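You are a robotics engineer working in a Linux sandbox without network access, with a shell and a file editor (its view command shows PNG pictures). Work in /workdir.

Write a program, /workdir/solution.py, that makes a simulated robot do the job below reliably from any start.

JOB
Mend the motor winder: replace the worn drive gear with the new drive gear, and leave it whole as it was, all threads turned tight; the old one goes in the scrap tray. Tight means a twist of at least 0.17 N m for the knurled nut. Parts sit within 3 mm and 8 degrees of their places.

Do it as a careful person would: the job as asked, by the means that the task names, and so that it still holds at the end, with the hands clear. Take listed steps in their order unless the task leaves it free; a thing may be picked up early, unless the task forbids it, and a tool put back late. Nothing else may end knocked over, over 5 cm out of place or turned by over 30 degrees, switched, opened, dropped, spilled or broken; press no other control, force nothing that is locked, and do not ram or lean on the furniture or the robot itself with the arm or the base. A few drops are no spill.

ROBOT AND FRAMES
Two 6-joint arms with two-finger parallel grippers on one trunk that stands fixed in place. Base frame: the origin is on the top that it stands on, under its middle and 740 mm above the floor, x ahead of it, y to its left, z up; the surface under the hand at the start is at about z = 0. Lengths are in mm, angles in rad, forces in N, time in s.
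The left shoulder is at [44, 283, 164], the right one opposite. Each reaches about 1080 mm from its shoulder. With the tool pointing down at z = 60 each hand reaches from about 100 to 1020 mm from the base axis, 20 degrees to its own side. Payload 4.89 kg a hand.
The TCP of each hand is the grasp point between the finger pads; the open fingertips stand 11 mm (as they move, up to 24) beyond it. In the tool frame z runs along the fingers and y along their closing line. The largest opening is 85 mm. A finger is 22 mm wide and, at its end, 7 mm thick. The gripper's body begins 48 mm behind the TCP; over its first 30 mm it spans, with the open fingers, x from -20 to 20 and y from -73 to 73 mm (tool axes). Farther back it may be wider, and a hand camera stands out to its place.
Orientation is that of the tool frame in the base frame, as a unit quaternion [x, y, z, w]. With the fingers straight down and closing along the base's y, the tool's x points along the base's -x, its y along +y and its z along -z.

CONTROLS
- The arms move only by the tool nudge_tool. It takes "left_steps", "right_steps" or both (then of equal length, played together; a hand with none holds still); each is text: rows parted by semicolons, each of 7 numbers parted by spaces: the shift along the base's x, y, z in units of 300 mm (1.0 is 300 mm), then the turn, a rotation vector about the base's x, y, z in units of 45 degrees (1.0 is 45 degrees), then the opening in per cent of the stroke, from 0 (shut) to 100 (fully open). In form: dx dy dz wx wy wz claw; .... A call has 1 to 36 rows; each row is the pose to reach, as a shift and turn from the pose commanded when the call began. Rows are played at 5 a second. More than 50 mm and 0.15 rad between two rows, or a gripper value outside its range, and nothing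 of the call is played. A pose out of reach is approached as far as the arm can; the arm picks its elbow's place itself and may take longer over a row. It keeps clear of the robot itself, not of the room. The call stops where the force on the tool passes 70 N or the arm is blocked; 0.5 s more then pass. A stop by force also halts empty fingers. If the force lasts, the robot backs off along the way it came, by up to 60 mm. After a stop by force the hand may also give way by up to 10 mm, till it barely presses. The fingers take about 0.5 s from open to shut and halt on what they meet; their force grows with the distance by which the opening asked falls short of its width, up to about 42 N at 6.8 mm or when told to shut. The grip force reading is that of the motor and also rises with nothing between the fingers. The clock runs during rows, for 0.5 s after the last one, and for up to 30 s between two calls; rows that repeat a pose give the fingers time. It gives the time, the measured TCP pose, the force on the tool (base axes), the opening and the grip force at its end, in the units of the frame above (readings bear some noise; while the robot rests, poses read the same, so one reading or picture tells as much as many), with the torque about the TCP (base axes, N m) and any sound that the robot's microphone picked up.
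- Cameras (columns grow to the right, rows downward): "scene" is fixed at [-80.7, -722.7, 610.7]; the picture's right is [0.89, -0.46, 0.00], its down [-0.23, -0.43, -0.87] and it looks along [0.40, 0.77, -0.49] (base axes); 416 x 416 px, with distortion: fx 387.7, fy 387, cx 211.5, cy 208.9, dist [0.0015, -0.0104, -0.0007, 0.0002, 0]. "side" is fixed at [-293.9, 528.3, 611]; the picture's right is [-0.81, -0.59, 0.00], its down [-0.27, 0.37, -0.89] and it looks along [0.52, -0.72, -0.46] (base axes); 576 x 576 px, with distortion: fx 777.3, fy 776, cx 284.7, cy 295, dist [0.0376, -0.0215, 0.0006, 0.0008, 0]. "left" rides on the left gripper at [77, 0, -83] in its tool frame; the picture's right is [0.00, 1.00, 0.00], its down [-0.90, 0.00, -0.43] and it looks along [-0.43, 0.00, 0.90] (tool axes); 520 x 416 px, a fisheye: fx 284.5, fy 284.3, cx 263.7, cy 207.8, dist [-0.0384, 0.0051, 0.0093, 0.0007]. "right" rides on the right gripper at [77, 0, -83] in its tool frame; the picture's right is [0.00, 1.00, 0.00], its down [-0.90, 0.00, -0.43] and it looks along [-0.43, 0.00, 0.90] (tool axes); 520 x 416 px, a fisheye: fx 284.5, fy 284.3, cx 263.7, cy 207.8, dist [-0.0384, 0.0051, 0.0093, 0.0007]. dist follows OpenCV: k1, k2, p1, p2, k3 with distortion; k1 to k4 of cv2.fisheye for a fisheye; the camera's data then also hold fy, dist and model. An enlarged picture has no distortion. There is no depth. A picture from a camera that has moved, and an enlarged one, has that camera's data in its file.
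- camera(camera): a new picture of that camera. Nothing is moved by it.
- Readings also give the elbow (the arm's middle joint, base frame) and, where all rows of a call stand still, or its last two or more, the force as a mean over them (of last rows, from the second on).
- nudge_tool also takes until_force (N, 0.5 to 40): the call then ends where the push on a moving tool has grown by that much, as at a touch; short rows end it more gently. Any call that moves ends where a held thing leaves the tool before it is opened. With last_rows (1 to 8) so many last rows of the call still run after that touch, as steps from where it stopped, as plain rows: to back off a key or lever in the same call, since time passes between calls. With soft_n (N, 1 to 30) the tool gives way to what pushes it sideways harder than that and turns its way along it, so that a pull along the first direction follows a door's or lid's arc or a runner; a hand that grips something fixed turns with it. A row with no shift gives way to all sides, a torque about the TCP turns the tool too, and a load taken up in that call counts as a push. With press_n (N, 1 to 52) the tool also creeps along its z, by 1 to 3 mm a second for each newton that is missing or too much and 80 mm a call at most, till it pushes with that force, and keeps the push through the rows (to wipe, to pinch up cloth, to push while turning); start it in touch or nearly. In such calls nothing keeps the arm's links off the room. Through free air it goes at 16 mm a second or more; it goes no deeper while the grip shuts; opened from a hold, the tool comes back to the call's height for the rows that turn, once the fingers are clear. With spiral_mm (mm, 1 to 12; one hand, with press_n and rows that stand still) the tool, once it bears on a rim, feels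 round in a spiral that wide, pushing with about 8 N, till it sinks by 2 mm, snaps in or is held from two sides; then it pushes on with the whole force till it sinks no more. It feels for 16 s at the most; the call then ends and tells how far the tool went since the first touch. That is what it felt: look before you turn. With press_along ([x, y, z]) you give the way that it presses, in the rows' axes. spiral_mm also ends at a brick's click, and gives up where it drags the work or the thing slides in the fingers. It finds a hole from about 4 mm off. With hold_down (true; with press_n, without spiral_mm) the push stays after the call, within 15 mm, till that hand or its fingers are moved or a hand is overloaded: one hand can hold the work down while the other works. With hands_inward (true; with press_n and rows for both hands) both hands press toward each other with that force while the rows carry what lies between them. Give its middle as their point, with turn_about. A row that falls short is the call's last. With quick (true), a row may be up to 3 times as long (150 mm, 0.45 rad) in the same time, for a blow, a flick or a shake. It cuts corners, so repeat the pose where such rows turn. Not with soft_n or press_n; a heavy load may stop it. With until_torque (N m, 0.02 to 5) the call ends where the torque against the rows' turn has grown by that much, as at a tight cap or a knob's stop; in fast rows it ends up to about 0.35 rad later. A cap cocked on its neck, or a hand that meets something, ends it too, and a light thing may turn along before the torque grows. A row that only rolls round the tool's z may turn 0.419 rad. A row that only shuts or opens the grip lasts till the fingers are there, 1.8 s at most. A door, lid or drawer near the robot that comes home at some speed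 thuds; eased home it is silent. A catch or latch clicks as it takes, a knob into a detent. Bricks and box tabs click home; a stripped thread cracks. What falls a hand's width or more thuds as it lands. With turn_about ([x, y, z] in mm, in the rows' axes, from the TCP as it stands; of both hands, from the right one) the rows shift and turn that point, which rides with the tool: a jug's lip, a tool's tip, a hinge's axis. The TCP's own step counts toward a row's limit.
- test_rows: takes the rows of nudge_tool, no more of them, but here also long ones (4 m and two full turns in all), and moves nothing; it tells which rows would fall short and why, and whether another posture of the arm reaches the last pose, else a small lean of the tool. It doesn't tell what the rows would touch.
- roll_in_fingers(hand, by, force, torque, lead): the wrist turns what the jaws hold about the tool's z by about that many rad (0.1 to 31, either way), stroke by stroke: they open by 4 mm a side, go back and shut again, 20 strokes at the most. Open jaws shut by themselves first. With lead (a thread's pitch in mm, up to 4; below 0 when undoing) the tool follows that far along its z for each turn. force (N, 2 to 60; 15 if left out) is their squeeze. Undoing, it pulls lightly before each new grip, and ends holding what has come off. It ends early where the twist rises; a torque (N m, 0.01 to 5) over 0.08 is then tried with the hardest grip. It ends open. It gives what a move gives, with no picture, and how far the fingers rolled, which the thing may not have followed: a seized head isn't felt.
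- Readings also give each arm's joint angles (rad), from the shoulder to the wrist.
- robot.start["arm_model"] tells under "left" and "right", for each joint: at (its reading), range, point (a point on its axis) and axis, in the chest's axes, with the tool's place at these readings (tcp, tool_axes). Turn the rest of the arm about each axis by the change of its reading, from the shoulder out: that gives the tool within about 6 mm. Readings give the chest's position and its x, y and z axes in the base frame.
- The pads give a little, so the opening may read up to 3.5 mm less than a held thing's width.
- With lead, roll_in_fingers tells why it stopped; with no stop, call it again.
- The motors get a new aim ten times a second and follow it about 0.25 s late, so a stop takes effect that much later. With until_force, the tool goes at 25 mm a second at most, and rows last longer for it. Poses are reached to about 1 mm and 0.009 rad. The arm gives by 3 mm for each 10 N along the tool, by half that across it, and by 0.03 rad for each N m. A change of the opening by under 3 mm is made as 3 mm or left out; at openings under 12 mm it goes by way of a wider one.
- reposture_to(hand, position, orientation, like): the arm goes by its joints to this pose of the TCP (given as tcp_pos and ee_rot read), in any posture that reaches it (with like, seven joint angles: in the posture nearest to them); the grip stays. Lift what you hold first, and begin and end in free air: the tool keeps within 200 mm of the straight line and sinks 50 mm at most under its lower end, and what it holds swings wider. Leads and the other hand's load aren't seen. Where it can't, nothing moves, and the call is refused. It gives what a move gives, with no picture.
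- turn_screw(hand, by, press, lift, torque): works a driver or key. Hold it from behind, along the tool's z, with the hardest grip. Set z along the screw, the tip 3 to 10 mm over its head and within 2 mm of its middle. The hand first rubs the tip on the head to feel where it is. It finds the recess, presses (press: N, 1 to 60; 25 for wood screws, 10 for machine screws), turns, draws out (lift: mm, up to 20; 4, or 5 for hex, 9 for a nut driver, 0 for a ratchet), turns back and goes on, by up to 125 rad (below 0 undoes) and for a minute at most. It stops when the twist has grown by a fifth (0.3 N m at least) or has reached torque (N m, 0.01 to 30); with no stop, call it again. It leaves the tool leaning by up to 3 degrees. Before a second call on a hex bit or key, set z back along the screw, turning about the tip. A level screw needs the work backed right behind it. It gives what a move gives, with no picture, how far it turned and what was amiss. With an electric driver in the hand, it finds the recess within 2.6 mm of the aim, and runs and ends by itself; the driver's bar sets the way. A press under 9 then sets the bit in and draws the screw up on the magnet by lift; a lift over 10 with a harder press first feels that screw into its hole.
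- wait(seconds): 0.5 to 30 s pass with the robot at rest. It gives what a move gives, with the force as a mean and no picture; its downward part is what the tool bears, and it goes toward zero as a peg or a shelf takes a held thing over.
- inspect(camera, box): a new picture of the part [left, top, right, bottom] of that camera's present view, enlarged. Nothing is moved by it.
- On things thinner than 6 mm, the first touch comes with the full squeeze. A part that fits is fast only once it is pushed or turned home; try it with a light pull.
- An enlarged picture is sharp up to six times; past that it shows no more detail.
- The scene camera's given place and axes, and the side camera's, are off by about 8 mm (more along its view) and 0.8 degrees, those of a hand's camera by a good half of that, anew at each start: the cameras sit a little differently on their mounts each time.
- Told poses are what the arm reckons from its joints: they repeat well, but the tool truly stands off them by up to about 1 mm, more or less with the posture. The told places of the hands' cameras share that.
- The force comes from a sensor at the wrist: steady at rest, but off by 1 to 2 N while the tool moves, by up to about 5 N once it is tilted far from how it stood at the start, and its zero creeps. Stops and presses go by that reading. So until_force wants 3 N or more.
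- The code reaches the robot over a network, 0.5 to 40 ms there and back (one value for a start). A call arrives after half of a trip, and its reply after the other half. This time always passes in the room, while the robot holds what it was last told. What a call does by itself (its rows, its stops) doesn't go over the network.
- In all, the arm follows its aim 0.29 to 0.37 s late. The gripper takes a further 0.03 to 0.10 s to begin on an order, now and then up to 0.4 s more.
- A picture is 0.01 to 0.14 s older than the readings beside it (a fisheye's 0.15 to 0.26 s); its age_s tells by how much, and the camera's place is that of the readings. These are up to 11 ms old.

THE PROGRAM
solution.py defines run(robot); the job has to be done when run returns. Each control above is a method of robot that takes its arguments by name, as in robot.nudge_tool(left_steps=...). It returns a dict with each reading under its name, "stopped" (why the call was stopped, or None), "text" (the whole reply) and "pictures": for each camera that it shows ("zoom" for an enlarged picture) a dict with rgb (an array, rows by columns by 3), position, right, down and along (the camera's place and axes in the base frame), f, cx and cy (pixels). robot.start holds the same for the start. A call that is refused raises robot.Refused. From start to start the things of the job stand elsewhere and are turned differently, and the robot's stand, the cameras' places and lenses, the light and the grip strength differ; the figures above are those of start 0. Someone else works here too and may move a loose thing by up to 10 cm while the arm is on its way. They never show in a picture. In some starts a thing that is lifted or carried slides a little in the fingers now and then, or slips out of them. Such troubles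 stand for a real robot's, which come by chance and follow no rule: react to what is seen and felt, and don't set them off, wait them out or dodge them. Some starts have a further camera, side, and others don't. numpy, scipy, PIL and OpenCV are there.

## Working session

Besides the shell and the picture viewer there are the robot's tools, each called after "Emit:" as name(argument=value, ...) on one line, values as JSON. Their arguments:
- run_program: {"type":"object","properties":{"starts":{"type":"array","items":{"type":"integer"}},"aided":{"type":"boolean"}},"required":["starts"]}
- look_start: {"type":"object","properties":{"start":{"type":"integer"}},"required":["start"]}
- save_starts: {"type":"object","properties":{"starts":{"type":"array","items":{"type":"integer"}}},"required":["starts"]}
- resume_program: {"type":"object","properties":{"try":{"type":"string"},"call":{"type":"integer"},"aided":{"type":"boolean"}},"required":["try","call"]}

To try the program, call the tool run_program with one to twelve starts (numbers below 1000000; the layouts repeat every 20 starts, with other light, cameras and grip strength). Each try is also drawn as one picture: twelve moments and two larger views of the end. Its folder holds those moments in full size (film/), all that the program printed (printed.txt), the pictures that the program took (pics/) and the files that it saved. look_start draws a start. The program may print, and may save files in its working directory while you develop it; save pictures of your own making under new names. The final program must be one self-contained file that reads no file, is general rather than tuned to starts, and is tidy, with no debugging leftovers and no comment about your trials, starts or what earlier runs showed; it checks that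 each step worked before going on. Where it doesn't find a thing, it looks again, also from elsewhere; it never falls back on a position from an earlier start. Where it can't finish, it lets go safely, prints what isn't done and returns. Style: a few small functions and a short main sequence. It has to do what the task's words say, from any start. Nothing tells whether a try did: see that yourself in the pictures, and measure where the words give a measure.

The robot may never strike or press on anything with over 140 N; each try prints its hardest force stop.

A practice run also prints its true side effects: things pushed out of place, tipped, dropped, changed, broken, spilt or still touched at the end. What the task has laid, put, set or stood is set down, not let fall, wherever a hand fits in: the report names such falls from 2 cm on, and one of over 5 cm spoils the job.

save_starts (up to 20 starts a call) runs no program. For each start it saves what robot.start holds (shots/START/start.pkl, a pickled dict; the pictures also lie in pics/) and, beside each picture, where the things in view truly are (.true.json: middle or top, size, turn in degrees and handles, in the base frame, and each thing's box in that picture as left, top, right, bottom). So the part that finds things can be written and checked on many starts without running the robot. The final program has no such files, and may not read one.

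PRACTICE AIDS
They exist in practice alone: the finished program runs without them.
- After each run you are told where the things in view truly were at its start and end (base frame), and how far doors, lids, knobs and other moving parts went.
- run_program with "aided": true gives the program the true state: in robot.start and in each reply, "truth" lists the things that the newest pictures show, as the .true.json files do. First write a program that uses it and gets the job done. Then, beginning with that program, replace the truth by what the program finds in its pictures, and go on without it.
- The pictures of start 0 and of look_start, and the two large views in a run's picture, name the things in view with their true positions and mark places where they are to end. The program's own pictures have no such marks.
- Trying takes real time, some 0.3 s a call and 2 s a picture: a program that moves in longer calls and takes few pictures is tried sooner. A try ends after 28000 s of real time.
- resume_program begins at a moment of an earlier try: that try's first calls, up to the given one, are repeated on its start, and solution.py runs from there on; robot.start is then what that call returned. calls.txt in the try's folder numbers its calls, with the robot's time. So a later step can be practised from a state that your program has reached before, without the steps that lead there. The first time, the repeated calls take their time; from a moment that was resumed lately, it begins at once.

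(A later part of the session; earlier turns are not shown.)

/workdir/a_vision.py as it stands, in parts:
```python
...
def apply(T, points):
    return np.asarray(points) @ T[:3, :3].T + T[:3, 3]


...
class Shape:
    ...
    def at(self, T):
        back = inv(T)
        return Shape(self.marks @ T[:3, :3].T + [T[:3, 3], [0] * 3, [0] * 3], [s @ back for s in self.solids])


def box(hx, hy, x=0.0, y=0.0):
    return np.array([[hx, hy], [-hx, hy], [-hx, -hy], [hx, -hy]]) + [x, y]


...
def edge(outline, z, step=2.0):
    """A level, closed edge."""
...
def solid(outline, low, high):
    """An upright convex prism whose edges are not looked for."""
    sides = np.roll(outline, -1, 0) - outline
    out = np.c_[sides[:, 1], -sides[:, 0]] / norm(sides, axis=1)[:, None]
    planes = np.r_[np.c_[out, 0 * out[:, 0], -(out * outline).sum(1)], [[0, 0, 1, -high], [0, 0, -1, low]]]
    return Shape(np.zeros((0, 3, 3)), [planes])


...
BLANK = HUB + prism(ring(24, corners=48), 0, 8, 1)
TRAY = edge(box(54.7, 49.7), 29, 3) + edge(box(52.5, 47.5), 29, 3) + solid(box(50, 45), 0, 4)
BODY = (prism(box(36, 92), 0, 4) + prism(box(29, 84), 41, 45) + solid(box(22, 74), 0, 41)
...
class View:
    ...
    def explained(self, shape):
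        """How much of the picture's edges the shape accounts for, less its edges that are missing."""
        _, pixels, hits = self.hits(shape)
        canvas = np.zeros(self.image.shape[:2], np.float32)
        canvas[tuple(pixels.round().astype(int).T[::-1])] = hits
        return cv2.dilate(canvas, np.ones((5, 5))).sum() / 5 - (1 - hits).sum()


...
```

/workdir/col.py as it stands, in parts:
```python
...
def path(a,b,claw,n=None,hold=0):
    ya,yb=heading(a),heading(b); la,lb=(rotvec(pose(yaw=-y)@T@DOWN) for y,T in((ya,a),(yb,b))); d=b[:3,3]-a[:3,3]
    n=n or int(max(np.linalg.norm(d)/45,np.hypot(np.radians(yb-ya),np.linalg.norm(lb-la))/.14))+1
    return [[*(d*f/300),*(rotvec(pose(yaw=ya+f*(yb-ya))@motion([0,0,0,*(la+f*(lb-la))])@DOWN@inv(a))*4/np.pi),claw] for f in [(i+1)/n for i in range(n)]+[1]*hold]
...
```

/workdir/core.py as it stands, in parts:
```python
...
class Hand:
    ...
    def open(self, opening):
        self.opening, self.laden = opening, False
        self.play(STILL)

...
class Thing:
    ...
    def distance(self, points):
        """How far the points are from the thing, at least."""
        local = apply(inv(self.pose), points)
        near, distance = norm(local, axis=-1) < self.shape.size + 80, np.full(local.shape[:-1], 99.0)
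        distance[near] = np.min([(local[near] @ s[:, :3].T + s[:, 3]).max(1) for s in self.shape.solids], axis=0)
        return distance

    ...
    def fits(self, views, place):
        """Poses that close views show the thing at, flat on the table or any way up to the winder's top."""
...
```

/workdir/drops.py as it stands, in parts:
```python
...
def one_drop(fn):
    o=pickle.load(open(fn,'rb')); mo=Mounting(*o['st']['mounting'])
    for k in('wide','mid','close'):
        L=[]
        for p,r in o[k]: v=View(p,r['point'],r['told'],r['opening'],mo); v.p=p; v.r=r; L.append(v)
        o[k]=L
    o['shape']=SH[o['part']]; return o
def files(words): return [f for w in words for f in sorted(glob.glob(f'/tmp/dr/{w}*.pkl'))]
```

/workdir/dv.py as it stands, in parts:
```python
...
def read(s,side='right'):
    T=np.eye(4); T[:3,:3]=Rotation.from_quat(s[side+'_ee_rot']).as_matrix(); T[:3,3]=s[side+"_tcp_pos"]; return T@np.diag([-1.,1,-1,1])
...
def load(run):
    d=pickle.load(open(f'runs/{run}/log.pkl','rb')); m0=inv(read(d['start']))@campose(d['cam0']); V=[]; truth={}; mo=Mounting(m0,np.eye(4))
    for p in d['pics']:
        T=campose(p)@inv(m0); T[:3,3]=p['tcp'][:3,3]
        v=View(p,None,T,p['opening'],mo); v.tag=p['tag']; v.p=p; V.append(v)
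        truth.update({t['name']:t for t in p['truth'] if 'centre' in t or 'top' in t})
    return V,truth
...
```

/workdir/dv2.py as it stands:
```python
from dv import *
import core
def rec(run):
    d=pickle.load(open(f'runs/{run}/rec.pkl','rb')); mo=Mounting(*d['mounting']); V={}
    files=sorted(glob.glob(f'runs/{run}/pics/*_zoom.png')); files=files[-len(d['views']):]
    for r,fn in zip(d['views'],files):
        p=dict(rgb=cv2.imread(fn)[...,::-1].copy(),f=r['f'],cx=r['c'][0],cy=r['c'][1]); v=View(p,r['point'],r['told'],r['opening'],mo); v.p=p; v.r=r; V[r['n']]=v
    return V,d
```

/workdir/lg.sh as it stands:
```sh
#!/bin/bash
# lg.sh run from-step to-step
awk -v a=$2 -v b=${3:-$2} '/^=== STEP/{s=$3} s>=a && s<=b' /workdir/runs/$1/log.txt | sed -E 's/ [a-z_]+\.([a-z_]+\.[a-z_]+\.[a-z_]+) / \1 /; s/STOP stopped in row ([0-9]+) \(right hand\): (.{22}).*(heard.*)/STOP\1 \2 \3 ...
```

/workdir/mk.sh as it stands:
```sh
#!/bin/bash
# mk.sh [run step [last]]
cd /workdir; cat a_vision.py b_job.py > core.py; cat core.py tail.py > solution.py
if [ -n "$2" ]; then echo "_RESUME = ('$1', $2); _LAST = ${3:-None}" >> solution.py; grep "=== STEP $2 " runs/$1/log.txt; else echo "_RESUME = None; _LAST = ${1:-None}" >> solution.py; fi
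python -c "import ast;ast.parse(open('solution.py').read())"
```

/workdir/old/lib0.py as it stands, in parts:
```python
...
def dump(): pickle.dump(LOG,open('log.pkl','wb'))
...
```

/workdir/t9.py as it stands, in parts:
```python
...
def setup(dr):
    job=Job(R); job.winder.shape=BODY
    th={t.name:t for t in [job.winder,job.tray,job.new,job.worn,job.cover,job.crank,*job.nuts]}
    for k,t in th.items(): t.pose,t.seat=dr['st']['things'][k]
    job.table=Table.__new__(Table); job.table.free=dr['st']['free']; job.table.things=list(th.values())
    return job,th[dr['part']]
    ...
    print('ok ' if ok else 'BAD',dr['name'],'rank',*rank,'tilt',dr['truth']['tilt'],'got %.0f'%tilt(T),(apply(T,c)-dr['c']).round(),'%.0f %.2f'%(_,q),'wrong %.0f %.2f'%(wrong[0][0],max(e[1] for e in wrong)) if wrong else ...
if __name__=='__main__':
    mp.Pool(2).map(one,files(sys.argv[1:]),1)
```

```bash
cd /workdir; W=190 ./lg.sh 019_start123 4 4 | head -150
```

```text
=== STEP 4 park cover after call 180 cpu 34
181 take.travel.go t304 252.3 10.6 150.2 y179.7 t(-0.3 0.2) F [-0.1,0.5,0.1] Tz 0.01 op 36.0   
182 go_over.choose.reaches TEST every row is in reach
    CHOSE of 2 253.0 30.4 97.1 y90.0 t(0.0 -0.0) w 24.1 room 11.0 lean 0
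183 go_over.travel.go t307 253.2 30.4 150.3 y90.0 t(0.2 -0.2) F [-0.4,0.0,0.3] Tz 0.0 op 39.3   
185 sees.look.look PIC winder co [252,10,76] y-90.0 t0 f66.0
    FIT COVER 0.77 252.9 10.4 66.0 y-0.0 t(-0.0 0.0)  from guess -0.1 -0.0 0.0 y-0.0 t(-0.0 0.0)  in hand -20.3 0.3 -84.2 y-90.2 t(-0.2 -0.0)
186 go_over.choose.reaches TEST every row is in reach
    CHOSE of 2 252.9 30.4 97.1 y90.0 t(0.0 0.0) w 24.1 room 11.0 lean 0
187 go_over.travel.go t309 253.2 30.4 150.3 y90.2 t(0.2 -0.2) F [-0.6,-0.1,0.0] Tz 0.0 op 39.3   
188 take.feel t310 253.2 30.3 147.0 y90.2 t(0.2 -0.2) F [-0.4,0.1,0.6] Tz 0.01 op 39.3 {'force': 8}  
189 take.feel t312 252.7 30.7 118.5 y89.6 t(0.2 -0.2) F [-0.3,-0.1,0.7] Tz 0.01 op 39.3 {'force': 8}  
191 sees.look.look PIC winder co [252,10,76] y-90.0 t0 f66.0
    FIT COVER 0.78 252.9 10.3 66.0 y-0.1 t(-0.0 0.0)  from guess 0.0 -0.0 0.0 y-0.0 t(-0.0 -0.0)  in hand -20.4 -0.4 -52.4 y-89.7 t(-0.2 -0.0)
192 take.feel t314 252.8 30.6 111.4 y90.0 t(-0.2 -0.1) F [-0.6,0.1,0.7] Tz 0.01 op 39.3 {'force': 8}  
193 take.feel t316 252.5 30.1 97.1 y90.0 t(-0.1 -0.1) F [-0.6,0.1,0.9] Tz 0.02 op 39.3 {'force': 8}  
194 shut_on.shut.open t317 252.5 30.2 97.3 y90.0 t(0.5 0.2) F [-1.1,-0.1,1.2] Tz 0.04 op 24.0   
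195 take.feel t319 252.7 30.0 122.2 y90.0 t(0.5 0.3) F [-0.6,0.1,-0.5] Tz -0.02 op 24.0 {'force': 12}  
196 take.rise.go t320 253.1 29.7 150.1 y90.0 t(0.5 0.3) F [-0.8,-0.3,-0.7] Tz -0.01 op 24.0   
197 park.reaches TEST every row is in reach
198 set_down.travel.go t324 146.7 -54.4 149.5 y61.8 t(-0.3 -0.2) F [-0.5,0.3,0.2] Tz 0.01 op 0.0  STOP5 the held thing left th
199 let_go.open t325 146.6 -54.4 149.5 y61.8 t(-0.3 -0.1) F [-0.2,0.6,0.3] Tz 0.0 op 14.1   
    FIND cover last 252.9 10.3 66.0 y-0.1 t(-0.0 0.0)
200 find.travel.go t328 253.2 10.3 230.1 y0.0 t(0.0 -0.2) F [-0.9,-0.1,-0.2] Tz -0.01 op 14.1   
202 find.look.look PIC winder co [170,-26,10] y-110.0 t0 f0.0
203 find.travel.go t332 253.2 10.5 229.9 y90.0 t(0.2 0.4) F [-0.8,0.1,0.2] Tz -0.01 op 14.1   
205 find.look.look PIC winder co [170,-26,10] y-110.0 t0 f0.0
206 find.travel.go t336 253.3 10.6 229.8 y180.3 t(0.2 -0.2) F [-0.6,-0.1,0.5] Tz 0.0 op 14.1   
208 find.look.look PIC winder co [170,-26,10] y-110.0 t0 f0.0
    FOUND cover [ 2.722e+02 -1.000e-01  9.300e+00] tilt 0 cpu 71
209 take.travel.go t368 252.0 10.3 150.1 y179.8 t(-0.2 -0.1) F [-0.5,0.0,1.2] Tz 0.01 op 14.1   
210 go_over.choose.reaches TEST every row is in reach
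    CHOSE of 16 272.2 -20.1 31.1 y90.1 t(-0.0 -0.0) w 24.1 room -19.0 lean 0
211 go_over.travel.go t371 272.8 -20.1 149.8 y90.2 t(-0.2 -0.3) F [-1.0,0.7,0.2] Tz 0.01 op 38.1   
213 sees.look.look PIC winder co [170,-26,10] y-110.0 t0 f0.0
    FIT COVER 0.69 272.2 0.4 0.0 y179.9 t(-0.0 0.0)  from guess 0.0 -0.4 0.0 y-0.1 t(-0.0 0.0)  in hand 19.7 1.3 -149.9 y89.8 t(0.2 -0.4)
214 go_over.choose.reaches TEST every row is in reach
    CHOSE of 16 272.1 -19.6 31.1 y89.9 t(-0.0 -0.0) w 24.1 room -19.0 lean 0
215 go_over.travel.go t373 271.9 -19.6 150.0 y89.7 t(0.3 0.0) F [-0.8,0.3,0.3] Tz 0.0 op 38.1   
216 take.feel t376 272.5 -19.6 121.0 y89.8 t(0.2 -0.1) F [-0.6,0.2,1.8] Tz 0.01 op 38.1 {'force': 8} STOP9 the force on the tool 
217 take.feel t377 272.5 -19.4 120.9 y89.8 t(0.4 -0.1) F [-0.5,0.2,2.1] Tz 0.01 op 38.1 {'force': 8} STOP3 the force on the tool 
219 sees.look.look PIC winder co [170,-26,10] y-110.0 t0 f0.0
    FIT COVER 0.60 272.3 0.3 0.0 y179.9 t(-0.0 0.0)  from guess -0.1 0.0 0.0 y-0.0 t(-0.0 0.0)  in hand 19.7 0.2 -121.0 y90.1 t(0.0 0.1)
220 take.feel t379 272.3 -19.5 120.9 y89.7 t(0.4 -0.1) F [-1.1,0.2,2.1] Tz 0.01 op 38.1 {'force': 8} STOP3 the force on the tool 
221 let_go.go t380 272.7 -20.3 145.3 y89.7 t(0.2 -0.2) F [-0.4,0.2,-0.3] Tz -0.01 op 38.1   
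    FIND cover last 272.3 0.3 0.0 y179.9 t(-0.0 0.0)
222 find.travel.go t383 272.3 0.4 230.5 y0.2 t(-0.0 -0.1) F [-0.4,0.0,0.4] Tz -0.02 op 38.1   
224 find.look.look PIC winder co [170,-26,10] y-110.0 t0 f0.0
225 find.travel.go t387 272.3 0.5 230.0 y90.1 t(-0.2 0.2) F [-0.8,0.1,0.0] Tz -0.01 op 38.1   
227 find.look.look PIC winder co [170,-26,10] y-110.0 t0 f0.0
228 find.travel.go t391 272.1 0.7 229.9 y180.0 t(0.3 0.1) F [-0.7,0.3,0.2] Tz 0.01 op 38.1   
230 find.look.look PIC winder co [170,-26,10] y-110.0 t0 f0.0
    FOUND cover [2.723e+02 1.000e-01 9.300e+00] tilt 0 cpu 103
231 take.travel.go t422 252.1 9.6 150.4 y179.9 t(-0.1 -0.3) F [-0.5,0.1,0.7] Tz 0.0 op 38.1   
232 go_over.choose.reaches TEST right hand would fall short: row 7,8,9,10,11 (row 7: joint 6 at its end (1 is at the s
233 go_over.choose.reaches TEST every row is in reach
    CHOSE of 16 272.4 -17.1 31.3 y90.1 t(-0.0 20.0) w 24.1 room -20.0 lean 20
234 go_over.travel.go t425 272.6 -0.1 149.8 y90.3 t(-0.0 20.1) F [-1.1,1.4,-0.4] Tz 0.1 op 38.1   
236 sees.look.look PIC winder co [170,-26,10] y-110.0 t0 f0.0
    FIT COVER 0.77 271.8 -0.2 0.0 y180.0 t(-0.0 0.0)  from guess 0.5 0.3 0.0 y-0.1 t(0.0 0.0)  in hand 51.5 1.3 -140.7 y89.7 t(-20.1 -0.3)
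237 go_over.choose.reaches TEST right hand would fall short: row 7,8 (row 7: joint 6 at its end (1 is at the shoulder); s
238 go_over.choose.reaches TEST every row is in reach
    CHOSE of 16 271.8 -17.4 31.3 y90.0 t(-0.0 20.0) w 24.1 room -20.0 lean 20
239 go_over.travel.go t428 272.6 -0.2 149.8 y90.3 t(-0.0 20.1) F [-1.2,1.0,-0.2] Tz 0.11 op 38.1   
240 take.feel t430 272.4 0.3 119.0 y89.9 t(0.4 20.0) F [-1.8,0.9,0.5] Tz 0.14 op 38.1 {'force': 8} STOP9 the force on the tool 
241 take.feel t431 272.4 0.3 118.9 y89.8 t(0.5 20.0) F [-1.5,1.1,1.0] Tz 0.11 op 38.1 {'force': 8} STOP3 the force on the tool 
243 sees.look.look PIC winder co [170,-26,10] y-110.0 t0 f0.0
    FIT COVER 0.77 271.9 0.2 0.0 y180.0 t(-0.0 0.0)  from guess -0.0 -0.4 0.0 y-0.0 t(-0.0 0.0)  in hand 40.7 0.2 -111.8 y90.0 t(-20.1 0.2)
244 take.feel t433 272.2 0.1 119.0 y89.8 t(0.5 20.0) F [-1.5,1.0,1.4] Tz 0.11 op 38.1 {'force': 8} STOP3 the force on the tool 
245 let_go.go t434 272.1 8.5 142.2 y89.9 t(0.3 20.0) F [-1.2,0.9,-0.9] Tz 0.1 op 38.1   
246 let_go.rise.go t435 272.1 8.6 150.7 y89.9 t(0.3 20.0) F [-1.4,1.2,-0.8] Tz 0.1 op 38.1   
    FIND cover last 271.9 0.2 0.0 y180.0 t(-0.0 0.0)
247 find.travel.go t438 271.8 0.6 230.0 y-0.0 t(-0.1 -0.2) F [-0.6,0.5,-0.1] Tz 0.0 op 38.1   
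249 find.look.look PIC winder co [170,-26,10] y-110.0 t0 f0.0
250 find.travel.go t442 271.7 -0.1 229.6 y89.6 t(0.1 0.1) F [-0.6,0.1,0.5] Tz 0.0 op 38.1   
252 find.look.look PIC winder co [170,-26,10] y-110.0 t0 f0.0
253 find.travel.go t446 271.7 0.1 230.1 y180.2 t(0.2 0.1) F [-0.5,0.4,0.2] Tz -0.01 op 38.1   
255 find.look.look PIC winder co [170,-26,10] y-110.0 t0 f0.0
    FOUND cover [ 2.725e+02 -1.000e-01  9.300e+00] tilt 0 cpu 137
256 take.travel.go t478 253.6 10.3 150.2 y180.1 t(0.1 -0.0) F [-0.3,0.3,0.9] Tz 0.01 op 38.1   
257 go_over.choose.reaches TEST every row is in reach
    CHOSE of 16 272.4 19.9 31.1 y90.1 t(-0.0 -0.0) w 24.1 room -19.0 lean 0
258 go_over.travel.go t482 272.3 19.6 149.4 y89.9 t(-0.2 -0.3) F [-0.9,0.0,0.5] Tz 0.0 op 38.1   
260 sees.look.look PIC winder co [170,-26,10] y-110.0 t0 f0.0
    FIT COVER 0.77 271.9 0.2 0.0 y-0.1 t(0.0 -0.0)  from guess -0.6 0.3 0.0 y-0.1 t(0.0 -0.0)  in hand -20.1 1.3 -149.4 y-90.1 t(-0.2 0.4)
261 go_over.choose.reaches TEST every row is in reach
    CHOSE of 16 271.9 20.2 31.1 y89.9 t(-0.0 -0.0) w 24.1 room -19.0 lean 0
262 go_over.travel.go t484 271.7 20.8 150.6 y90.0 t(-0.2 -0.3) F [-0.6,-0.1,0.7] Tz 0.0 op 38.1   
263 take.feel t488 272.0 21.0 87.2 y90.0 t(0.1 0.2) F [-0.5,-0.1,1.4] Tz 0.02 op 38.1 {'force': 8} STOP16 the force on the tool 
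264 take.feel t489 272.0 20.9 87.1 y90.0 t(0.2 0.2) F [-0.2,0.1,1.7] Tz -0.01 op 38.1 {'force': 8} STOP3 the force on the tool 
266 sees.look.look PIC winder co [170,-26,10] y-110.0 t0 f0.0
    FIT COVER 0.22 271.9 5.1 0.0 y-0.0 t(0.0 -0.0)  from guess 0.0 4.9 -0.0 y0.0 t(-0.0 0.0)  in hand -15.4 0.3 -87.3 y-90.1 t(0.3 0.2)
267 let_go.go t491 271.8 19.5 111.8 y90.0 t(0.4 -0.1) F [-0.8,-0.1,-0.1] Tz -0.01 op 38.1   
268 let_go.rise.go t492 271.8 20.2 150.2 y90.0 t(0.4 -0.1) F [-0.7,0.2,0.3] Tz -0.01 op 38.1   
    FIND cover last 271.9 0.2 0.0 y-0.1 t(0.0 -0.0)
269 find.travel.go t495 271.8 -0.1 230.3 y-0.1 t(-0.2 0.2) F [-0.5,0.2,-0.1] Tz 0.0 op 38.1   
271 find.look.look PIC winder co [170,-26,10] y-110.0 t0 f0.0
272 find.travel.go t499 272.1 0.2 229.9 y89.8 t(0.2 0.0) F [-0.4,0.0,0.6] Tz 0.0 op 38.1   
274 find.look.look PIC winder co [170,-26,10] y-110.0 t0 f0.0
275 find.travel.go t503 272.1 0.4 229.8 y180.1 t(0.2 0.1) F [-0.6,0.0,0.1] Tz -0.01 op 38.1   
277 find.look.look PIC winder co [170,-26,10] y-110.0 t0 f0.0
    FOUND cover [ 2.721e+02 -1.000e-01  9.300e+00] tilt 0 cpu 168
278 take.travel.go t532 252.7 10.6 150.2 y180.5 t(0.2 -0.5) F [-0.6,-0.1,1.0] Tz 0.01 op 38.1   
279 go_over.choose.reaches TEST right hand would fall short: row 7,8,9,10,11 (row 7: joint 6 at its end (1 is at the s
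280 go_over.choose.reaches TEST every row is in reach
    CHOSE of 16 272.0 -22.9 31.3 y90.0 t(-0.0 -20.0) w 24.1 room -20.0 lean 20
281 go_over.travel.go t535 272.5 -40.0 150.3 y89.4 t(-0.3 -20.0) F [0.1,-0.5,1.7] Tz -0.03 op 38.1   
283 sees.look.look PIC winder co [170,-26,10] y-110.0 t0 f0.0
    FIT COVER 0.73 272.4 0.7 0.0 y179.9 t(-0.0 0.0)  from guess -0.3 -0.8 0.0 y-0.0 t(-0.0 0.0)  in hand -12.9 1.8 -155.2 y90.5 t(19.8 -0.7)
284 go_over.choose.reaches TEST every row is in reach
    CHOSE of 16 272.3 -19.3 31.1 y-90.1 t(0.0 0.0) w 24.1 room -19.0 lean 0
285 go_over.travel.go t542 272.4 -19.8 149.6 y-89.9 t(0.2 -0.2) F [-1.3,-0.2,0.4] Tz 0.01 op 38.1   
286 take.feel t545 272.6 -19.3 121.2 y-89.9 t(0.2 -0.0) F [-0.8,-0.2,1.8] Tz 0.01 op 38.1 {'force': 8} STOP9 the force on the tool 
287 take.feel t546 272.5 -19.2 121.2 y-89.9 t(0.2 -0.0) F [-0.6,0.0,2.2] Tz 0.02 op 38.1 {'force': 8} STOP3 the force on the tool 
289 sees.look.look PIC winder co [170,-26,10] y-110.0 t0 f0.0
    FIT COVER 0.33 271.9 1.0 0.0 y180.3 t(-0.0 0.0)  from guess 0.5 -0.3 0.0 y0.4 t(0.0 0.0)  in hand -20.1 -1.4 -121.3 y-89.7 t(0.0 -0.3)
290 let_go.go t548 272.3 -19.7 146.0 y-89.9 t(0.3 -0.0) F [-0.7,-0.2,0.3] Tz -0.01 op 38.1   
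    FIND cover last 272.4 0.7 0.0 y179.9 t(-0.0 0.0)
291 find.travel.go t551 271.8 0.5 230.0 y-0.3 t(-0.3 -0.2) F [-0.6,0.0,0.0] Tz -0.01 op 38.1   
293 find.look.look PIC winder co [170,-26,10] y-110.0 t0 f0.0
294 find.travel.go t555 272.7 1.0 230.5 y90.3 t(0.0 0.3) F [-1.0,-0.1,0.3] Tz 0.01 op 38.1   
296 find.look.look PIC winder co [170,-26,10] y-110.0 t0 f0.0
297 find.travel.go t559 272.7 1.2 230.3 y179.9 t(0.2 0.1) F [-0.9,-0.2,0.5] Tz 0.0 op 38.1   
299 find.look.look PIC winder co [170,-26,10] y-110.0 t0 f0.0
    FOUND cover [ 2.723e+02 -2.000e-01  9.300e+00] tilt 0 cpu 205
300 take.travel.go t591 252.4 9.5 149.7 y180.0 t(0.0 -0.3) F [-0.9,-0.1,1.1] Tz 0.02 op 38.1   
301 go_over.choose.reaches TEST every row is in reach
    CHOSE of 16 272.3 -23.0 31.3 y90.0 t(-0.0 -20.0) w 24.1 room -20.0 lean 20
302 go_over.travel.go t595 272.4 -39.9 149.6 y90.0 t(-0.3 -20.1) F [0.2,-0.5,1.7] Tz -0.01 op 38.1   
304 sees.look.look PIC winder co [170,-26,10] y-110.0 t0 f0.0
    FIT COVER 0.74 272.1 0.7 0.0 y180.0 t(-0.0 0.0)  from guess 0.2 -0.8 0.0 y-0.1 t(-0.0 0.0)  in hand -13.3 1.4 -154.5 y89.9 t(20.0 -0.4)
305 go_over.choose.reaches TEST every row is in reach
    CHOSE of 16 272.1 -22.1 31.3 y90.0 t(-0.0 -20.0) w 24.1 room -20.0 lean 20
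306 go_over.travel.go t597 272.9 -38.8 149.8 y89.5 t(0.2 -20.2) F [0.2,-0.2,1.2] Tz -0.02 op 38.1   
307 take.feel t601 271.5 -39.5 85.3 y90.2 t(-0.0 -20.0) F [0.7,-1.8,2.4] Tz 0.01 op 38.1 {'force': 8} STOP16 the force on the tool 
308 take.feel t602 271.7 -39.2 84.8 y90.2 t(-0.0 -20.0) F [0.6,-2.1,3.8] Tz 0.01 op 38.1 {'force': 8} STOP3 the force on the tool 
310 sees.look.look PIC winder co [170,-26,10] y-110.0 t0 f0.0
    FIT COVER 0.72 272.0 0.7 0.0 y180.0 t(-0.0 0.0)  from guess 0.1 -0.0 -0.0 y0.0 t(-0.0 0.0)  in hand 8.5 0.1 -93.5 y89.8 t(20.0 -0.3)
311 take.feel t604 271.3 -39.2 85.2 y90.2 t(-0.0 -20.0) F [0.6,-1.9,2.7] Tz -0.01 op 38.1 {'force': 8} STOP3 the force on the tool 
312 let_go.go t605 271.0 -47.4 107.8 y90.1 t(-0.2 -20.0) F [0.2,-0.2,0.9] Tz -0.03 op 38.1   
313 let_go.rise.go t606 270.9 -47.7 150.9 y90.1 t(0.1 -19.9) F [0.2,-0.6,1.1] Tz -0.04 op 38.1   
    FIND cover last 272.0 0.7 0.0 y180.0 t(-0.0 0.0)
314 find.travel.go t609 272.7 0.6 229.1 y-0.2 t(0.1 -0.2) F [-0.7,-0.4,0.1] Tz -0.01 op 38.1   
316 find.look.look PIC winder co [170,-26,10] y-110.0 t0 f0.0
317 find.travel.go t613 272.2 1.1 230.7 y89.7 t(-0.2 0.2) F [-0.5,-0.1,0.0] Tz 0.0 op 38.1   
319 find.look.look PIC winder co [170,-26,10] y-110.0 t0 f0.0
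320 find.travel.go t617 272.1 1.0 230.1 y180.1 t(0.2 -0.0) F [-0.6,-0.1,0.1] Tz 0.0 op 38.1   
322 find.look.look PIC winder co [170,-26,10] y-110.0 t0 f0.0
    FOUND cover [272.3   0.    9.3] tilt 0 cpu 237
323 take.travel.go t647 252.1 9.6 149.5 y180.0 t(0.3 0.0) F [-0.6,-0.3,0.9] Tz 0.0 op 38.1   
```

View /workdir/runs/019_start123/film.png

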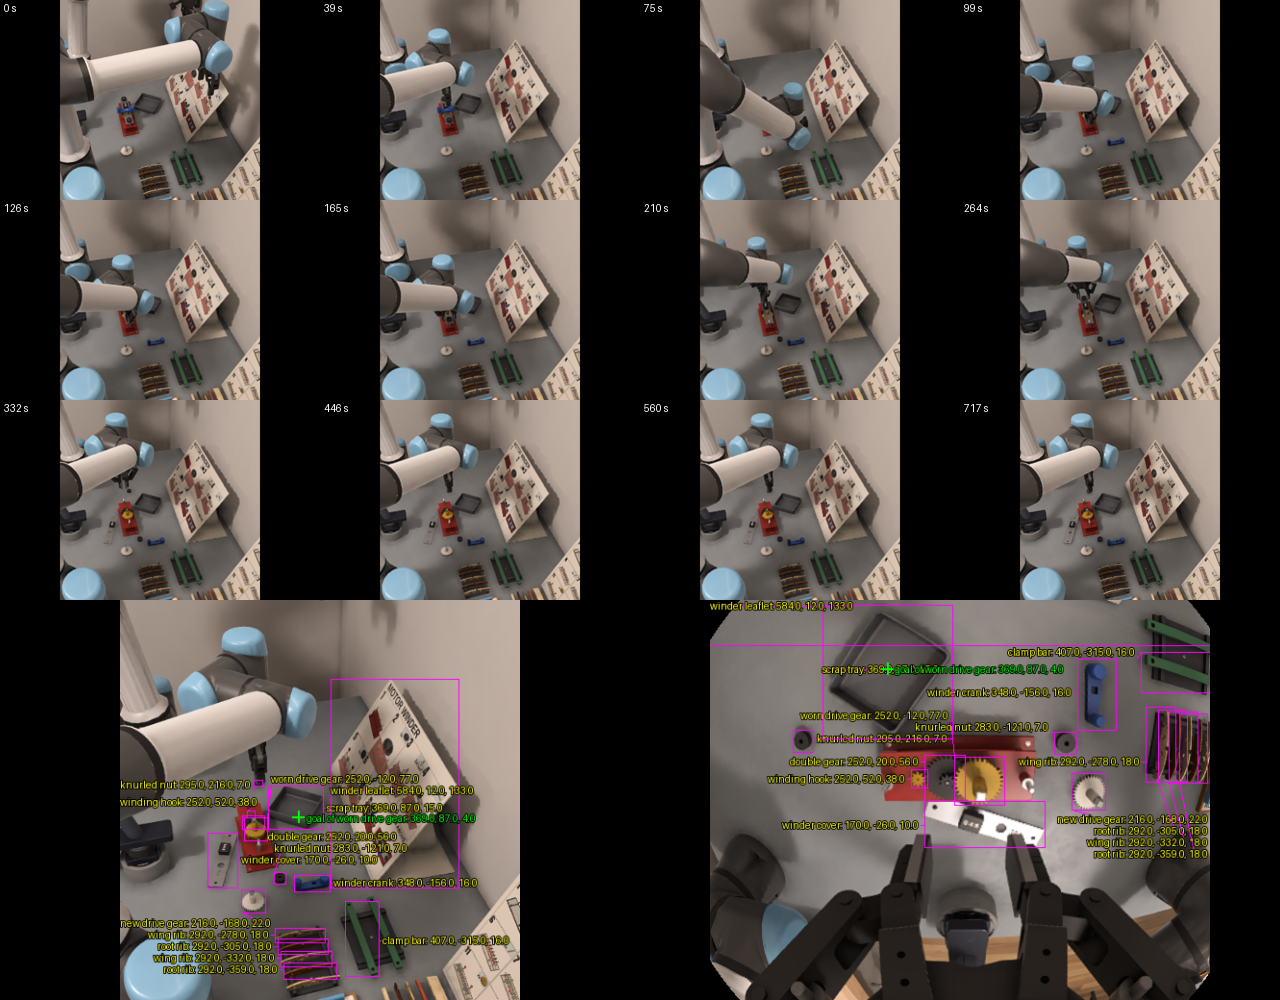

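```bash
cd /workdir && cat drops.py; cat dv.py; W=170 ./lg.sh 019_start120 0 11 | grep -E "STEP|FIT|CHOSE|FIND|FOUND|STOP" | cut -c1-150 | head -120
```

```text
from dv2 import *
SH={'crank':CRANK,'cover':COVER,'right nut':NUT,'left nut':NUT,'worn gear':GEAR}
def alldrops(word=''):
    for r in sorted(glob.glob('runs/017_*')):
        V,d=rec(r[5:])
        for dr in d['drops']:
            if word in dr['part'] and dr['truth'] and dr['truth']['centre'][2]>0:
                vs=[V[n] for n in sorted(V) if dr['first']<n<=dr['last']]
                dr['wide']=[v for v in vs if v.r['radius']>200]; dr['close']=[v for v in vs if v.r['radius']<115]; dr['mid']=[v for v in vs if v.r['radius']==130]
                dr['run']=r[-2:]; dr['st']=pickle.loads(dr['state']); dr['shape']=SH[dr['part']]; dr['c']=np.array(dr['truth']['centre'],float); dr['V']=V
                yield dr
def tilt(T): return np.degrees(np.arccos(np.clip(T[2,2],-1,1)))
CEN={id(CRANK):[-4.8,0,16],id(COVER):[0,0,9.5],id(NUT):[0,0,6.5],id(GEAR):[0,0,21.5]}
def one_drop(fn):
    o=pickle.load(open(fn,'rb')); mo=Mounting(*o['st']['mounting'])
    for k in('wide','mid','close'):
        L=[]
        for p,r in o[k]: v=View(p,r['point'],r['told'],r['opening'],mo); v.p=p; v.r=r; L.append(v)
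        o[k]=L
    o['shape']=SH[o['part']]; return o
def files(words): return [f for w in words for f in sorted(glob.glob(f'/tmp/dr/{w}*.pkl'))]
import pickle, glob, time, sys, json
from core import *
np.set_printoptions(precision=2,suppress=True,linewidth=200)
def read(s,side='right'):
    T=np.eye(4); T[:3,:3]=Rotation.from_quat(s[side+'_ee_rot']).as_matrix(); T[:3,3]=s[side+"_tcp_pos"]; return T@np.diag([-1.,1,-1,1])
def campose(p):
    C=np.eye(4); C[:3,:3]=Rotation.from_matrix(np.array([p['right'],p['down'],p['along']]).T).as_matrix(); C[:3,3]=p['position']; return C
def load(run):
    d=pickle.load(open(f'runs/{run}/log.pkl','rb')); m0=inv(read(d['start']))@campose(d['cam0']); V=[]; truth={}; mo=Mounting(m0,np.eye(4))
    for p in d['pics']:
        T=campose(p)@inv(m0); T[:3,3]=p['tcp'][:3,3]
        v=View(p,None,T,p['opening'],mo); v.tag=p['tag']; v.p=p; V.append(v)
        truth.update({t['name']:t for t in p['truth'] if 'centre' in t or 'top' in t})
    return V,truth
def overlay(v,shape,S=2,crop=False,size=520):
    im=cv2.resize(v.p['rgb'],None,fx=S,fy=S,interpolation=cv2.INTER_CUBIC)
    seen,q,n,w=v.edges(shape,2); uv=v.project(shape.points[seen]); r=np.abs(((uv-q)*n).sum(1))
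    for u,rr,ww in zip(uv,r,w): cv2.circle(im,tuple(np.round((u+.5)*S-.5).astype(int).tolist()),1,(0,255,0) if rr<.8 and ww>.2 else (255,0,255),-1)
    if crop and len(uv):
        c=(uv.min(0)+uv.max(0))/2*S; h=np.ptp(uv,axis=0).max()/2*S+20; im=cv2.getRectSubPix(im,(int(2*h),int(2*h)),tuple(c.tolist()))
    return cv2.resize(im,(size,size),interpolation=cv2.INTER_AREA if im.shape[0]>size else cv2.INTER_CUBIC)
def mont(ims,cols,out='m1.png'):
    ims=list(ims)
    while len(ims)%cols: ims.append(0*ims[0])
    cv2.imwrite(out,np.vstack([np.hstack(ims[i:i+cols]) for i in range(0,len(ims),cols)])[...,::-1])
def xy(T): return np.array([*T[:3,3],heading(T)])

def loadcal(s):
    V,tr=load(f'011_start{s}'); c,t,W=pickle.load(open('M.pkl','rb'))[s]; V[0].mounting.camera=np.diag([-1.,1,-1,1])@c; V[0].mounting.tilt=t; return V,tr,W
GO=edge(ring(24,corners=48),8)
=== STEP 0 prepare  after call 0 cpu 1
=== STEP 1 park crank after call 23 cpu 27
    CHOSE of 2 192.1 -61.8 112.7 y0.1 t(0.0 0.0) w 19.4 room 5.3 lean 0
    FIT CRANK 0.64 202.1 -61.9 88.0 y0.1 t(0.0 0.0)  from guess 0.1 -0.2 -0.0 y0.0 t(-0.0 0.0)  in hand 9.8 0.6 -74.6 y0.2 t(0.5 -0.2)
    CHOSE of 2 192.1 -61.9 112.7 y0.1 t(0.0 0.0) w 19.4 room 5.1 lean 0
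    FIT CRANK 0.68 202.3 -61.8 88.0 y0.1 t(0.0 0.0)  from guess 0.2 0.1 -0.0 y-0.1 t(-0.0 0.0)  in hand 9.7 0.1 -47.1 y0.1 t(0.0 -0.0)
42 park.set_down.feel t75 332.3 -131.0 24.4 y30.3 t(-0.3 -0.4) F [-0.5,0.8,0.8] Tz 0.0 op 19.2 {'force': 4} STOP30 the force on the tool 
    FIT CRANK 0.78 341.0 -126.1 -0.0 y30.5 t(-0.0 0.0)  from guess 0.4 0.6 -0.0 y0.4 t(-0.0 0.0)  in hand 10.2 0.6 -150.2 y0.2 t(0.3 0.4)
=== STEP 2 park right nut after call 47 cpu 29
    CHOSE of 9 202.1 -111.8 98.1 y-74.9 t(-0.0 0.0) w 24.25 room 4.3 lean 0
    FIT NUT 0.81 202.3 -112.0 71.0 y-0.2 t(0.0 0.0)  from guess 0.1 -0.2 0.0 y-0.3 t(-0.0 -0.0)  in hand 1.0 -1.2 -78.4 y74.8 t(-0.6 0.1)
    CHOSE of 9 202.3 -112.0 98.1 y-75.2 t(-0.0 0.0) w 24.25 room 4.3 lean 0
    FIT NUT 0.73 202.1 -111.9 71.0 y-0.1 t(0.0 0.0)  from guess -0.1 0.1 0.0 y0.1 t(-0.0 -0.0)  in hand -0.0 -0.0 -48.9 y74.9 t(-0.1 -0.2)
108 park.set_down.feel t184 343.6 -60.1 26.9 y119.9 t(0.1 -0.1) F [-0.4,1.4,0.8] Tz 0.0 op 23.3 {'force': 4} STOP30 the force on the tool 
    FIT NUT 0.72 343.1 -59.2 0.0 y67.5 t(0.0 -0.0)  from guess 0.0 0.4 0.0 y-7.1 t(0.0 -0.0)  in hand 0.7 0.3 -149.9 y-52.3 t(-0.1 0.1)
=== STEP 3 park left nut after call 113 cpu 32
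    CHOSE of 9 201.9 32.2 98.1 y-44.9 t(-0.0 0.0) w 24.25 room 4.3 lean 0
    FIT NUT 0.76 202.2 32.1 71.0 y-0.1 t(0.0 0.0)  from guess 0.3 -0.1 0.0 y-0.2 t(0.0 -0.0)  in hand -0.5 -0.7 -79.0 y44.8 t(-0.0 0.1)
    CHOSE of 9 202.2 32.1 98.1 y-75.1 t(-0.0 0.0) w 24.25 room 4.3 lean 0
    FIT NUT 0.77 202.3 32.1 71.0 y-0.1 t(0.0 0.0)  from guess 0.0 0.0 0.0 y-0.0 t(-0.0 -0.0)  in hand 0.4 -0.3 -49.0 y75.2 t(0.0 0.1)
175 park.set_down.feel t293 296.1 216.6 27.3 y150.0 t(0.0 -0.1) F [-0.2,1.2,1.4] Tz 0.02 op 23.3 {'force': 4} STOP30 the force on the tool 
    FIT NUT 0.74 296.1 216.3 0.0 y97.3 t(0.0 -0.0)  from guess 0.5 -0.2 0.0 y-7.5 t(0.0 -0.0)  in hand -0.1 -0.4 -150.9 y-52.6 t(-0.0 0.0)
=== STEP 4 park cover after call 180 cpu 35
    CHOSE of 2 202.0 -19.8 97.1 y90.1 t(0.0 -0.0) w 24.1 room 11.0 lean 0
    FIT COVER 0.75 202.1 -39.9 66.0 y0.0 t(0.0 0.0)  from guess 0.0 -0.2 0.0 y-0.0 t(-0.0 -0.0)  in hand -19.3 0.1 -84.4 y-90.2 t(0.3 -0.2)
    CHOSE of 2 202.1 -19.9 97.1 y90.0 t(0.0 -0.0) w 24.1 room 11.0 lean 0
    FIT COVER 0.74 202.2 -40.1 66.0 y0.0 t(0.0 0.0)  from guess 0.1 -0.2 0.0 y-0.0 t(-0.0 -0.0)  in hand -19.5 0.2 -52.7 y-89.8 t(-0.1 -0.1)
199 park.set_down.feel t326 200.3 156.4 30.7 y30.0 t(0.2 -0.1) F [0.2,0.7,0.1] Tz 0.01 op 24.1 {'force': 4} STOP29 the force on the tool 
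    FIT COVER 0.87 183.2 146.6 -0.0 y-59.9 t(0.0 0.0)  from guess 0.1 0.8 -0.0 y-0.1 t(0.0 0.0)  in hand -19.4 -0.3 -149.9 y-89.8 t(-0.1 -0.2)
=== STEP 5 scrap worn gear after call 204 cpu 38
    CHOSE of 7 202.1 -61.8 97.0 y90.1 t(0.0 -0.0) w 14 room 8.5 lean 0
    FIT GEAR 0.72 202.5 -61.6 55.0 y0.0 t(0.0 0.0)  from guess 0.4 0.1 0.0 y-0.0 t(0.0 0.0)  in hand 0.4 -0.4 -95.2 y-89.7 t(0.1 0.1)
    CHOSE of 7 202.5 -61.6 97.0 y90.0 t(0.0 -0.0) w 14 room 8.5 lean 0
    FIT GEAR 0.66 202.4 -61.9 55.0 y0.1 t(0.0 0.0)  from guess -0.0 -0.3 0.0 y0.0 t(-0.0 -0.0)  in hand -0.2 0.2 -64.0 y-89.6 t(0.1 0.1)
    CHOSE of 35 331.6 68.8 46.0 y90.0 t(0.0 0.0) w 14 room -28.2 lean 0
    FIT GEAR 0.54 331.6 69.4 108.0 y-0.4 t(-0.5 -0.0)  from guess -0.9 0.1 -0.2 y0.0 t(-0.2 0.4)  in hand 0.4 0.2 -42.2 y-90.2 t(-0.4 0.0)
    FIT TRAY 0.46 329.4 67.9 -29.0 y82.3 t(-0.0 -0.0)  from guess -1.1 2.0 0.0 y-0.0 t(-0.0 -0.0)  in hand -0.7 2.4 -179.1 y-7.5 t(0.1 -0.1)
228 scrap.set_down.feel t359 330.3 67.7 45.7 y89.9 t(-0.1 0.1) F [0.8,0.6,0.9] Tz -0.01 op 14.1 {'force': 4} STOP25 the force on the tool 
    FIT GEAR 0.71 330.2 67.9 4.0 y-0.4 t(-0.0 0.0)  from guess 0.8 0.1 -0.0 y-0.1 t(-0.0 0.0)  in hand 1.4 -1.0 -145.8 y-90.2 t(0.1 0.1)
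    FIT TRAY 0.49 329.7 65.6 -29.0 y82.2 t(-0.0 0.0)  from guess -2.3 -0.5 -0.0 y-0.0 t(-0.0 0.0)  in hand -0.9 -0.4 -178.8 y-7.6 t(0.1 -0.1)
=== STEP 6 fit new gear after call 235 cpu 42
    CHOSE of 48 255.5 -189.1 42.0 y64.7 t(-0.0 0.0) w 14 room 22.1 lean 0
    FIT GEAR 0.86 255.2 -189.4 -0.0 y64.8 t(-0.0 0.0)  from guess -0.4 0.1 -0.0 y0.0 t(-0.0 0.0)  in hand -1.3 -1.0 -149.4 y0.2 t(-0.3 -0.1)
    CHOSE of 48 255.2 -189.4 42.0 y64.8 t(-0.0 0.0) w 14 room 22.5 lean 0
    FIT GEAR 0.75 255.2 -189.4 0.0 y64.8 t(-0.0 0.0)  from guess 0.0 0.0 0.0 y-0.0 t(-0.0 -0.0)  in hand 0.1 -0.1 -64.1 y0.2 t(0.1 -0.2)
    FIT GEAR 0.68 201.8 -61.4 107.7 y90.0 t(-0.3 -0.1)  from guess 0.2 0.6 -0.3 y-0.1 t(-0.3 0.0)  in hand 0.9 0.0 -42.4 y0.1 t(-0.2 -0.2)
256 fit.put_on.feel t390 202.5 -62.0 97.3 y90.0 t(0.6 0.4) F [0.6,1.1,1.9] Tz -0.01 op 14.1 {'force': 6} STOP7 the force on the tool 
    FIT GEAR 0.79 202.0 -61.9 55.0 y90.1 t(0.0 -0.0)  from guess 0.0 0.5 0.0 y0.1 t(0.0 -0.0)  in hand 1.0 -0.4 -95.8 y0.2 t(-0.6 -0.3)
=== STEP 7 fit cover after call 261 cpu 44
    CHOSE of 8 200.5 156.6 31.1 y30.1 t(0.0 -0.0) w 24.1 room 35.6 lean 0
    FIT COVER 0.86 183.3 146.6 -0.0 y-59.9 t(0.0 0.0)  from guess 0.0 0.1 -0.0 y0.0 t(0.0 0.0)  in hand -21.0 -0.3 -150.0 y-89.9 t(-0.2 -0.2)
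    CHOSE of 8 200.6 156.7 31.1 y30.1 t(0.0 -0.0) w 24.1 room 35.7 lean 0
    FIT COVER 0.74 182.9 146.6 -0.0 y-59.9 t(0.0 0.0)  from guess -0.2 -0.3 0.0 y-0.0 t(0.0 -0.0)  in hand -20.2 -0.3 -53.1 y-90.0 t(-0.1 -0.2)
    FIT COVER 0.76 202.6 -40.0 119.5 y-0.1 t(-0.0 0.2)  from guess 0.3 0.1 -0.0 y0.0 t(0.1 0.1)  in hand -19.6 -0.1 -30.9 y-90.0 t(0.1 -0.1)
282 fit.put_on.feel t420 202.8 -20.3 96.9 y90.0 t(0.4 0.2) F [-0.2,0.7,1.6] Tz 0.02 op 24.1 {'force': 6} STOP7 the force on the tool 
    FIT COVER 0.69 202.5 -39.8 66.0 y-0.0 t(-0.0 -0.0)  from guess 0.3 0.3 0.0 y-0.0 t(-0.0 -0.0)  in hand -19.1 -0.8 -84.2 y-89.9 t(0.1 -0.4)
=== STEP 8 fit right nut after call 287 cpu 45
    CHOSE of 72 343.1 -59.2 27.1 y82.5 t(0.0 -0.0) w 24.25 room 20.0 lean 0
    FIT NUT 0.82 343.2 -59.3 0.0 y67.7 t(0.0 -0.0)  from guess 0.0 -0.1 0.0 y0.2 t(0.0 -0.0)  in hand 0.7 0.7 -150.3 y-15.0 t(0.3 -0.0)
    CHOSE of 72 343.2 -59.3 27.1 y82.7 t(0.0 -0.0) w 24.25 room 20.3 lean 0
    FIT NUT 0.70 343.3 -59.5 0.0 y67.5 t(0.0 -0.0)  from guess -0.1 -0.2 0.0 y-0.3 t(0.0 -0.0)  in hand 0.2 -0.2 -49.4 y-14.8 t(0.2 -0.1)
    FIT NUT 0.78 202.3 -111.3 123.0 y-102.1 t(-0.1 -0.5)  from guess -0.2 -0.3 0.6 y-12.3 t(-0.3 -0.6)  in hand 0.2 0.1 -26.5 y-27.1 t(-0.1 -0.7)
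308 screw_on.put_on.feel t452 202.0 -111.9 103.9 y-62.9 t(0.1 0.3) F [0.3,0.2,0.6] Tz 0.02 op 24.4 {'force': 6} STOP4 the force on the tool 
348 fit.screw_on.roll t530 202.1 -112.2 98.5 y109.7 t(0.3 0.2) F [0.2,2.0,0.5] Tz -0.17 op 23.3 {'torque': 0.12} STOP5 the torque grew by the
    FIT NUT 0.63 201.8 -111.7 71.0 y-1.3 t(0.0 -0.0)  from guess -0.3 0.1 0.0 y-1.2 t(0.0 -0.0)  in hand 0.7 -0.2 -79.2 y-95.8 t(0.2 -0.2)
=== STEP 9 fit left nut after call 357 cpu 46
    CHOSE of 72 296.1 216.3 27.1 y82.3 t(0.0 -0.0) w 24.25 room 23.5 lean 0
    FIT NUT 0.81 296.5 216.7 0.0 y97.2 t(0.0 -0.0)  from guess 0.3 -0.4 0.0 y-0.1 t(-0.0 0.0)  in hand 0.0 -0.2 -150.0 y14.8 t(-0.0 0.3)
    CHOSE of 72 296.5 216.7 27.1 y82.2 t(0.0 -0.0) w 24.25 room 23.3 lean 0
    FIT NUT 0.78 296.6 216.6 0.0 y97.2 t(0.0 -0.0)  from guess -0.1 -0.1 0.0 y-0.1 t(-0.0 -0.0)  in hand 0.1 -0.1 -48.6 y15.2 t(-0.3 -0.2)
    FIT NUT 0.79 202.4 32.5 122.9 y-59.8 t(0.6 -0.6)  from guess 0.0 0.3 0.3 y0.2 t(0.4 -0.8)  in hand -0.5 0.2 -26.8 y44.9 t(0.4 -0.7)
384 screw_on.put_on.feel t573 202.2 31.4 104.2 y-105.1 t(-1.1 0.3) F [0.0,1.0,1.9] Tz 0.02 op 24.1 {'force': 6} STOP4 the force on the tool 
424 fit.screw_on.roll t653 202.2 31.5 98.4 y107.2 t(0.3 -0.0) F [-0.6,0.8,1.1] Tz -0.22 op 23.3 {'torque': 0.12} STOP5 the torque grew by the
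    FIT NUT 0.69 201.8 32.3 71.0 y-7.4 t(0.0 -0.0)  from guess -0.4 0.2 0.0 y-7.3 t(0.0 -0.0)  in hand 0.3 -0.2 -78.4 y-95.1 t(-0.1 -0.2)
=== STEP 10 fit crank after call 434 cpu 47
    CHOSE of 8 332.4 -131.1 24.7 y30.5 t(-0.0 0.0) w 19.4 room 33.8 lean 0
    FIT CRANK 0.82 340.9 -125.9 -0.0 y30.4 t(-0.0 0.0)  from guess 0.0 0.2 -0.0 y-0.0 t(-0.0 0.0)  in hand 10.2 0.1 -149.6 y0.2 t(0.2 -0.1)
    CHOSE of 8 332.3 -131.0 24.7 y30.4 t(-0.0 0.0) w 19.4 room 33.6 lean 0
    FIT CRANK 0.74 340.9 -126.0 -0.0 y30.4 t(-0.0 0.0)  from guess -0.1 -0.0 -0.0 y0.0 t(0.0 0.0)  in hand 9.8 0.4 -46.6 y0.3 t(-0.1 0.0)
    FIT CRANK 0.71 203.0 -62.1 124.6 y0.3 t(0.1 0.5)  from guess 0.1 -0.3 -0.3 y-0.1 t(0.3 0.2)  in hand 10.2 0.1 -24.9 y0.2 t(0.2 0.2)
455 fit.put_on.feel t686 192.6 -60.9 122.9 y-0.3 t(-0.5 -0.1) F [0.1,1.0,1.1] Tz 0.0 op 18.9 {'force': 6} STOP3 the force on the tool 
    FIT CRANK 0.70 207.0 -61.0 97.8 y-0.2 t(-0.1 -1.6)  from guess 4.1 -0.0 -0.2 y0.0 t(-0.1 -1.7)  in hand 14.3 0.1 -25.1 y0.2 t(0.2 -1.5)
    FIT CRANK 0.72 202.3 -61.1 124.7 y-0.2 t(0.4 -0.0)  from guess -0.1 0.1 0.1 y-0.0 t(0.1 0.0)  in hand 14.2 0.2 -25.0 y0.2 t(0.3 -1.4)
464 fit.put_on.feel t695 189.1 -62.1 113.1 y0.2 t(-0.1 1.6) F [-0.2,1.1,1.0] Tz 0.01 op 18.9 {'force': 6} STOP5 the force on the tool 
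    FIT CRANK 0.63 202.2 -62.2 88.0 y0.3 t(-0.0 0.0)  from guess -0.1 -0.4 -0.0 y0.2 t(-0.0 0.0)  in hand 14.1 0.5 -61.5 y0.1 t(0.0 -1.5)
=== STEP 11 check_tray  after call 469 cpu 49
    FIT TRAY 0.50 329.9 77.9 -29.0 y82.2 t(-0.0 0.0)  from guess 12.2 1.4 0.0 y0.0 t(0.0 0.0)  in hand 12.1 1.7 -259.0 y-7.6 t(0.4 -0.0)
    FIT GEAR 0.74 330.2 68.1 4.0 y-0.4 t(-0.0 0.0)  from guess -0.1 0.2 0.0 y0.0 t(-0.0 0.0)  in hand -0.0 -1.0 -226.2 y-90.2 t(-0.1 -0.1)
```

```bash
cd /workdir && python - <<'E'
s=open('a_vision.py').read()
def rep(a,b):
    global s
    assert s.count(a)==1,(a,s.count(a)); s=s.replace(a,b)
rep("TRAY = edge(box(54.7, 49.7), 29, 3) + edge(box(52.5, 47.5), 29, 3) + solid(box(50, 45), 0, 4)",
    "TRAY = edge(box(54.7, 49.7), 29, 3) + edge(box(52.5, 47.5), 29, 3) + solid(box(50, 45), 0, 4) + edge(box(40, 35), 0, 20)")
open('a_vision.py','w').write(s)
E
./mk.sh
cat > t11.py <<'E'
from t9 import *
import os
def neg(a):
    dr=one_drop(a); job,part=setup(dr)
    f=a.replace('/dr/','/fit_')
    if dr['G'] is None or not os.path.exists(f): return
    part.pose=pickle.load(open(f,'rb')); res=[]
    for other in (job.crank,job.cover,job.nuts[0],job.worn):
        if other.shape is part.shape: continue
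        vs=one_drop(a)['close']
        rest=[t for t in job.table.things if t is not other]
        for v in vs:
            for t in rest: v.in_front+=t.shape[:0].at(t.pose)
        best=[]
        for odds,share,T in other.fits(vs,dr['c']):
            P=apply(T,other.shape.points); d=np.min([t.distance(P) for t in rest],axis=0)
            best.append((other.name,dr['name'],share,odds*sum(v.explained(other.shape.at(T)) for v in vs),P[:,2].min(),(d<-2).mean(),norm(apply(T,other.shape.middle)-other.middle),min(norm((T-t.pose)[:3,3]) for t in rest),T))
        res+=best
    pickle.dump(res,open(a.replace('/dr/','/neg_'),'wb'))
if __name__=='__main__':
    F=files(['nut'])[::3]+files(['gear'])[::2]+files(['cover'])[::3]+files(['crank'])[::3]
    mp.Pool(2).map(neg,F,1)
E
ls /tmp/dr | wc -l; OMP_NUM_THREADS=1 OPENBLAS_NUM_THREADS=1 timeout 2400 python t11.py > /tmp/o2.txt 2>&1; tail -5 /tmp/o2.txt
```

```text
64
Still running in the background as job /tmp/bash_jobs.1000/3a7673afa42c (pid 6234).
```

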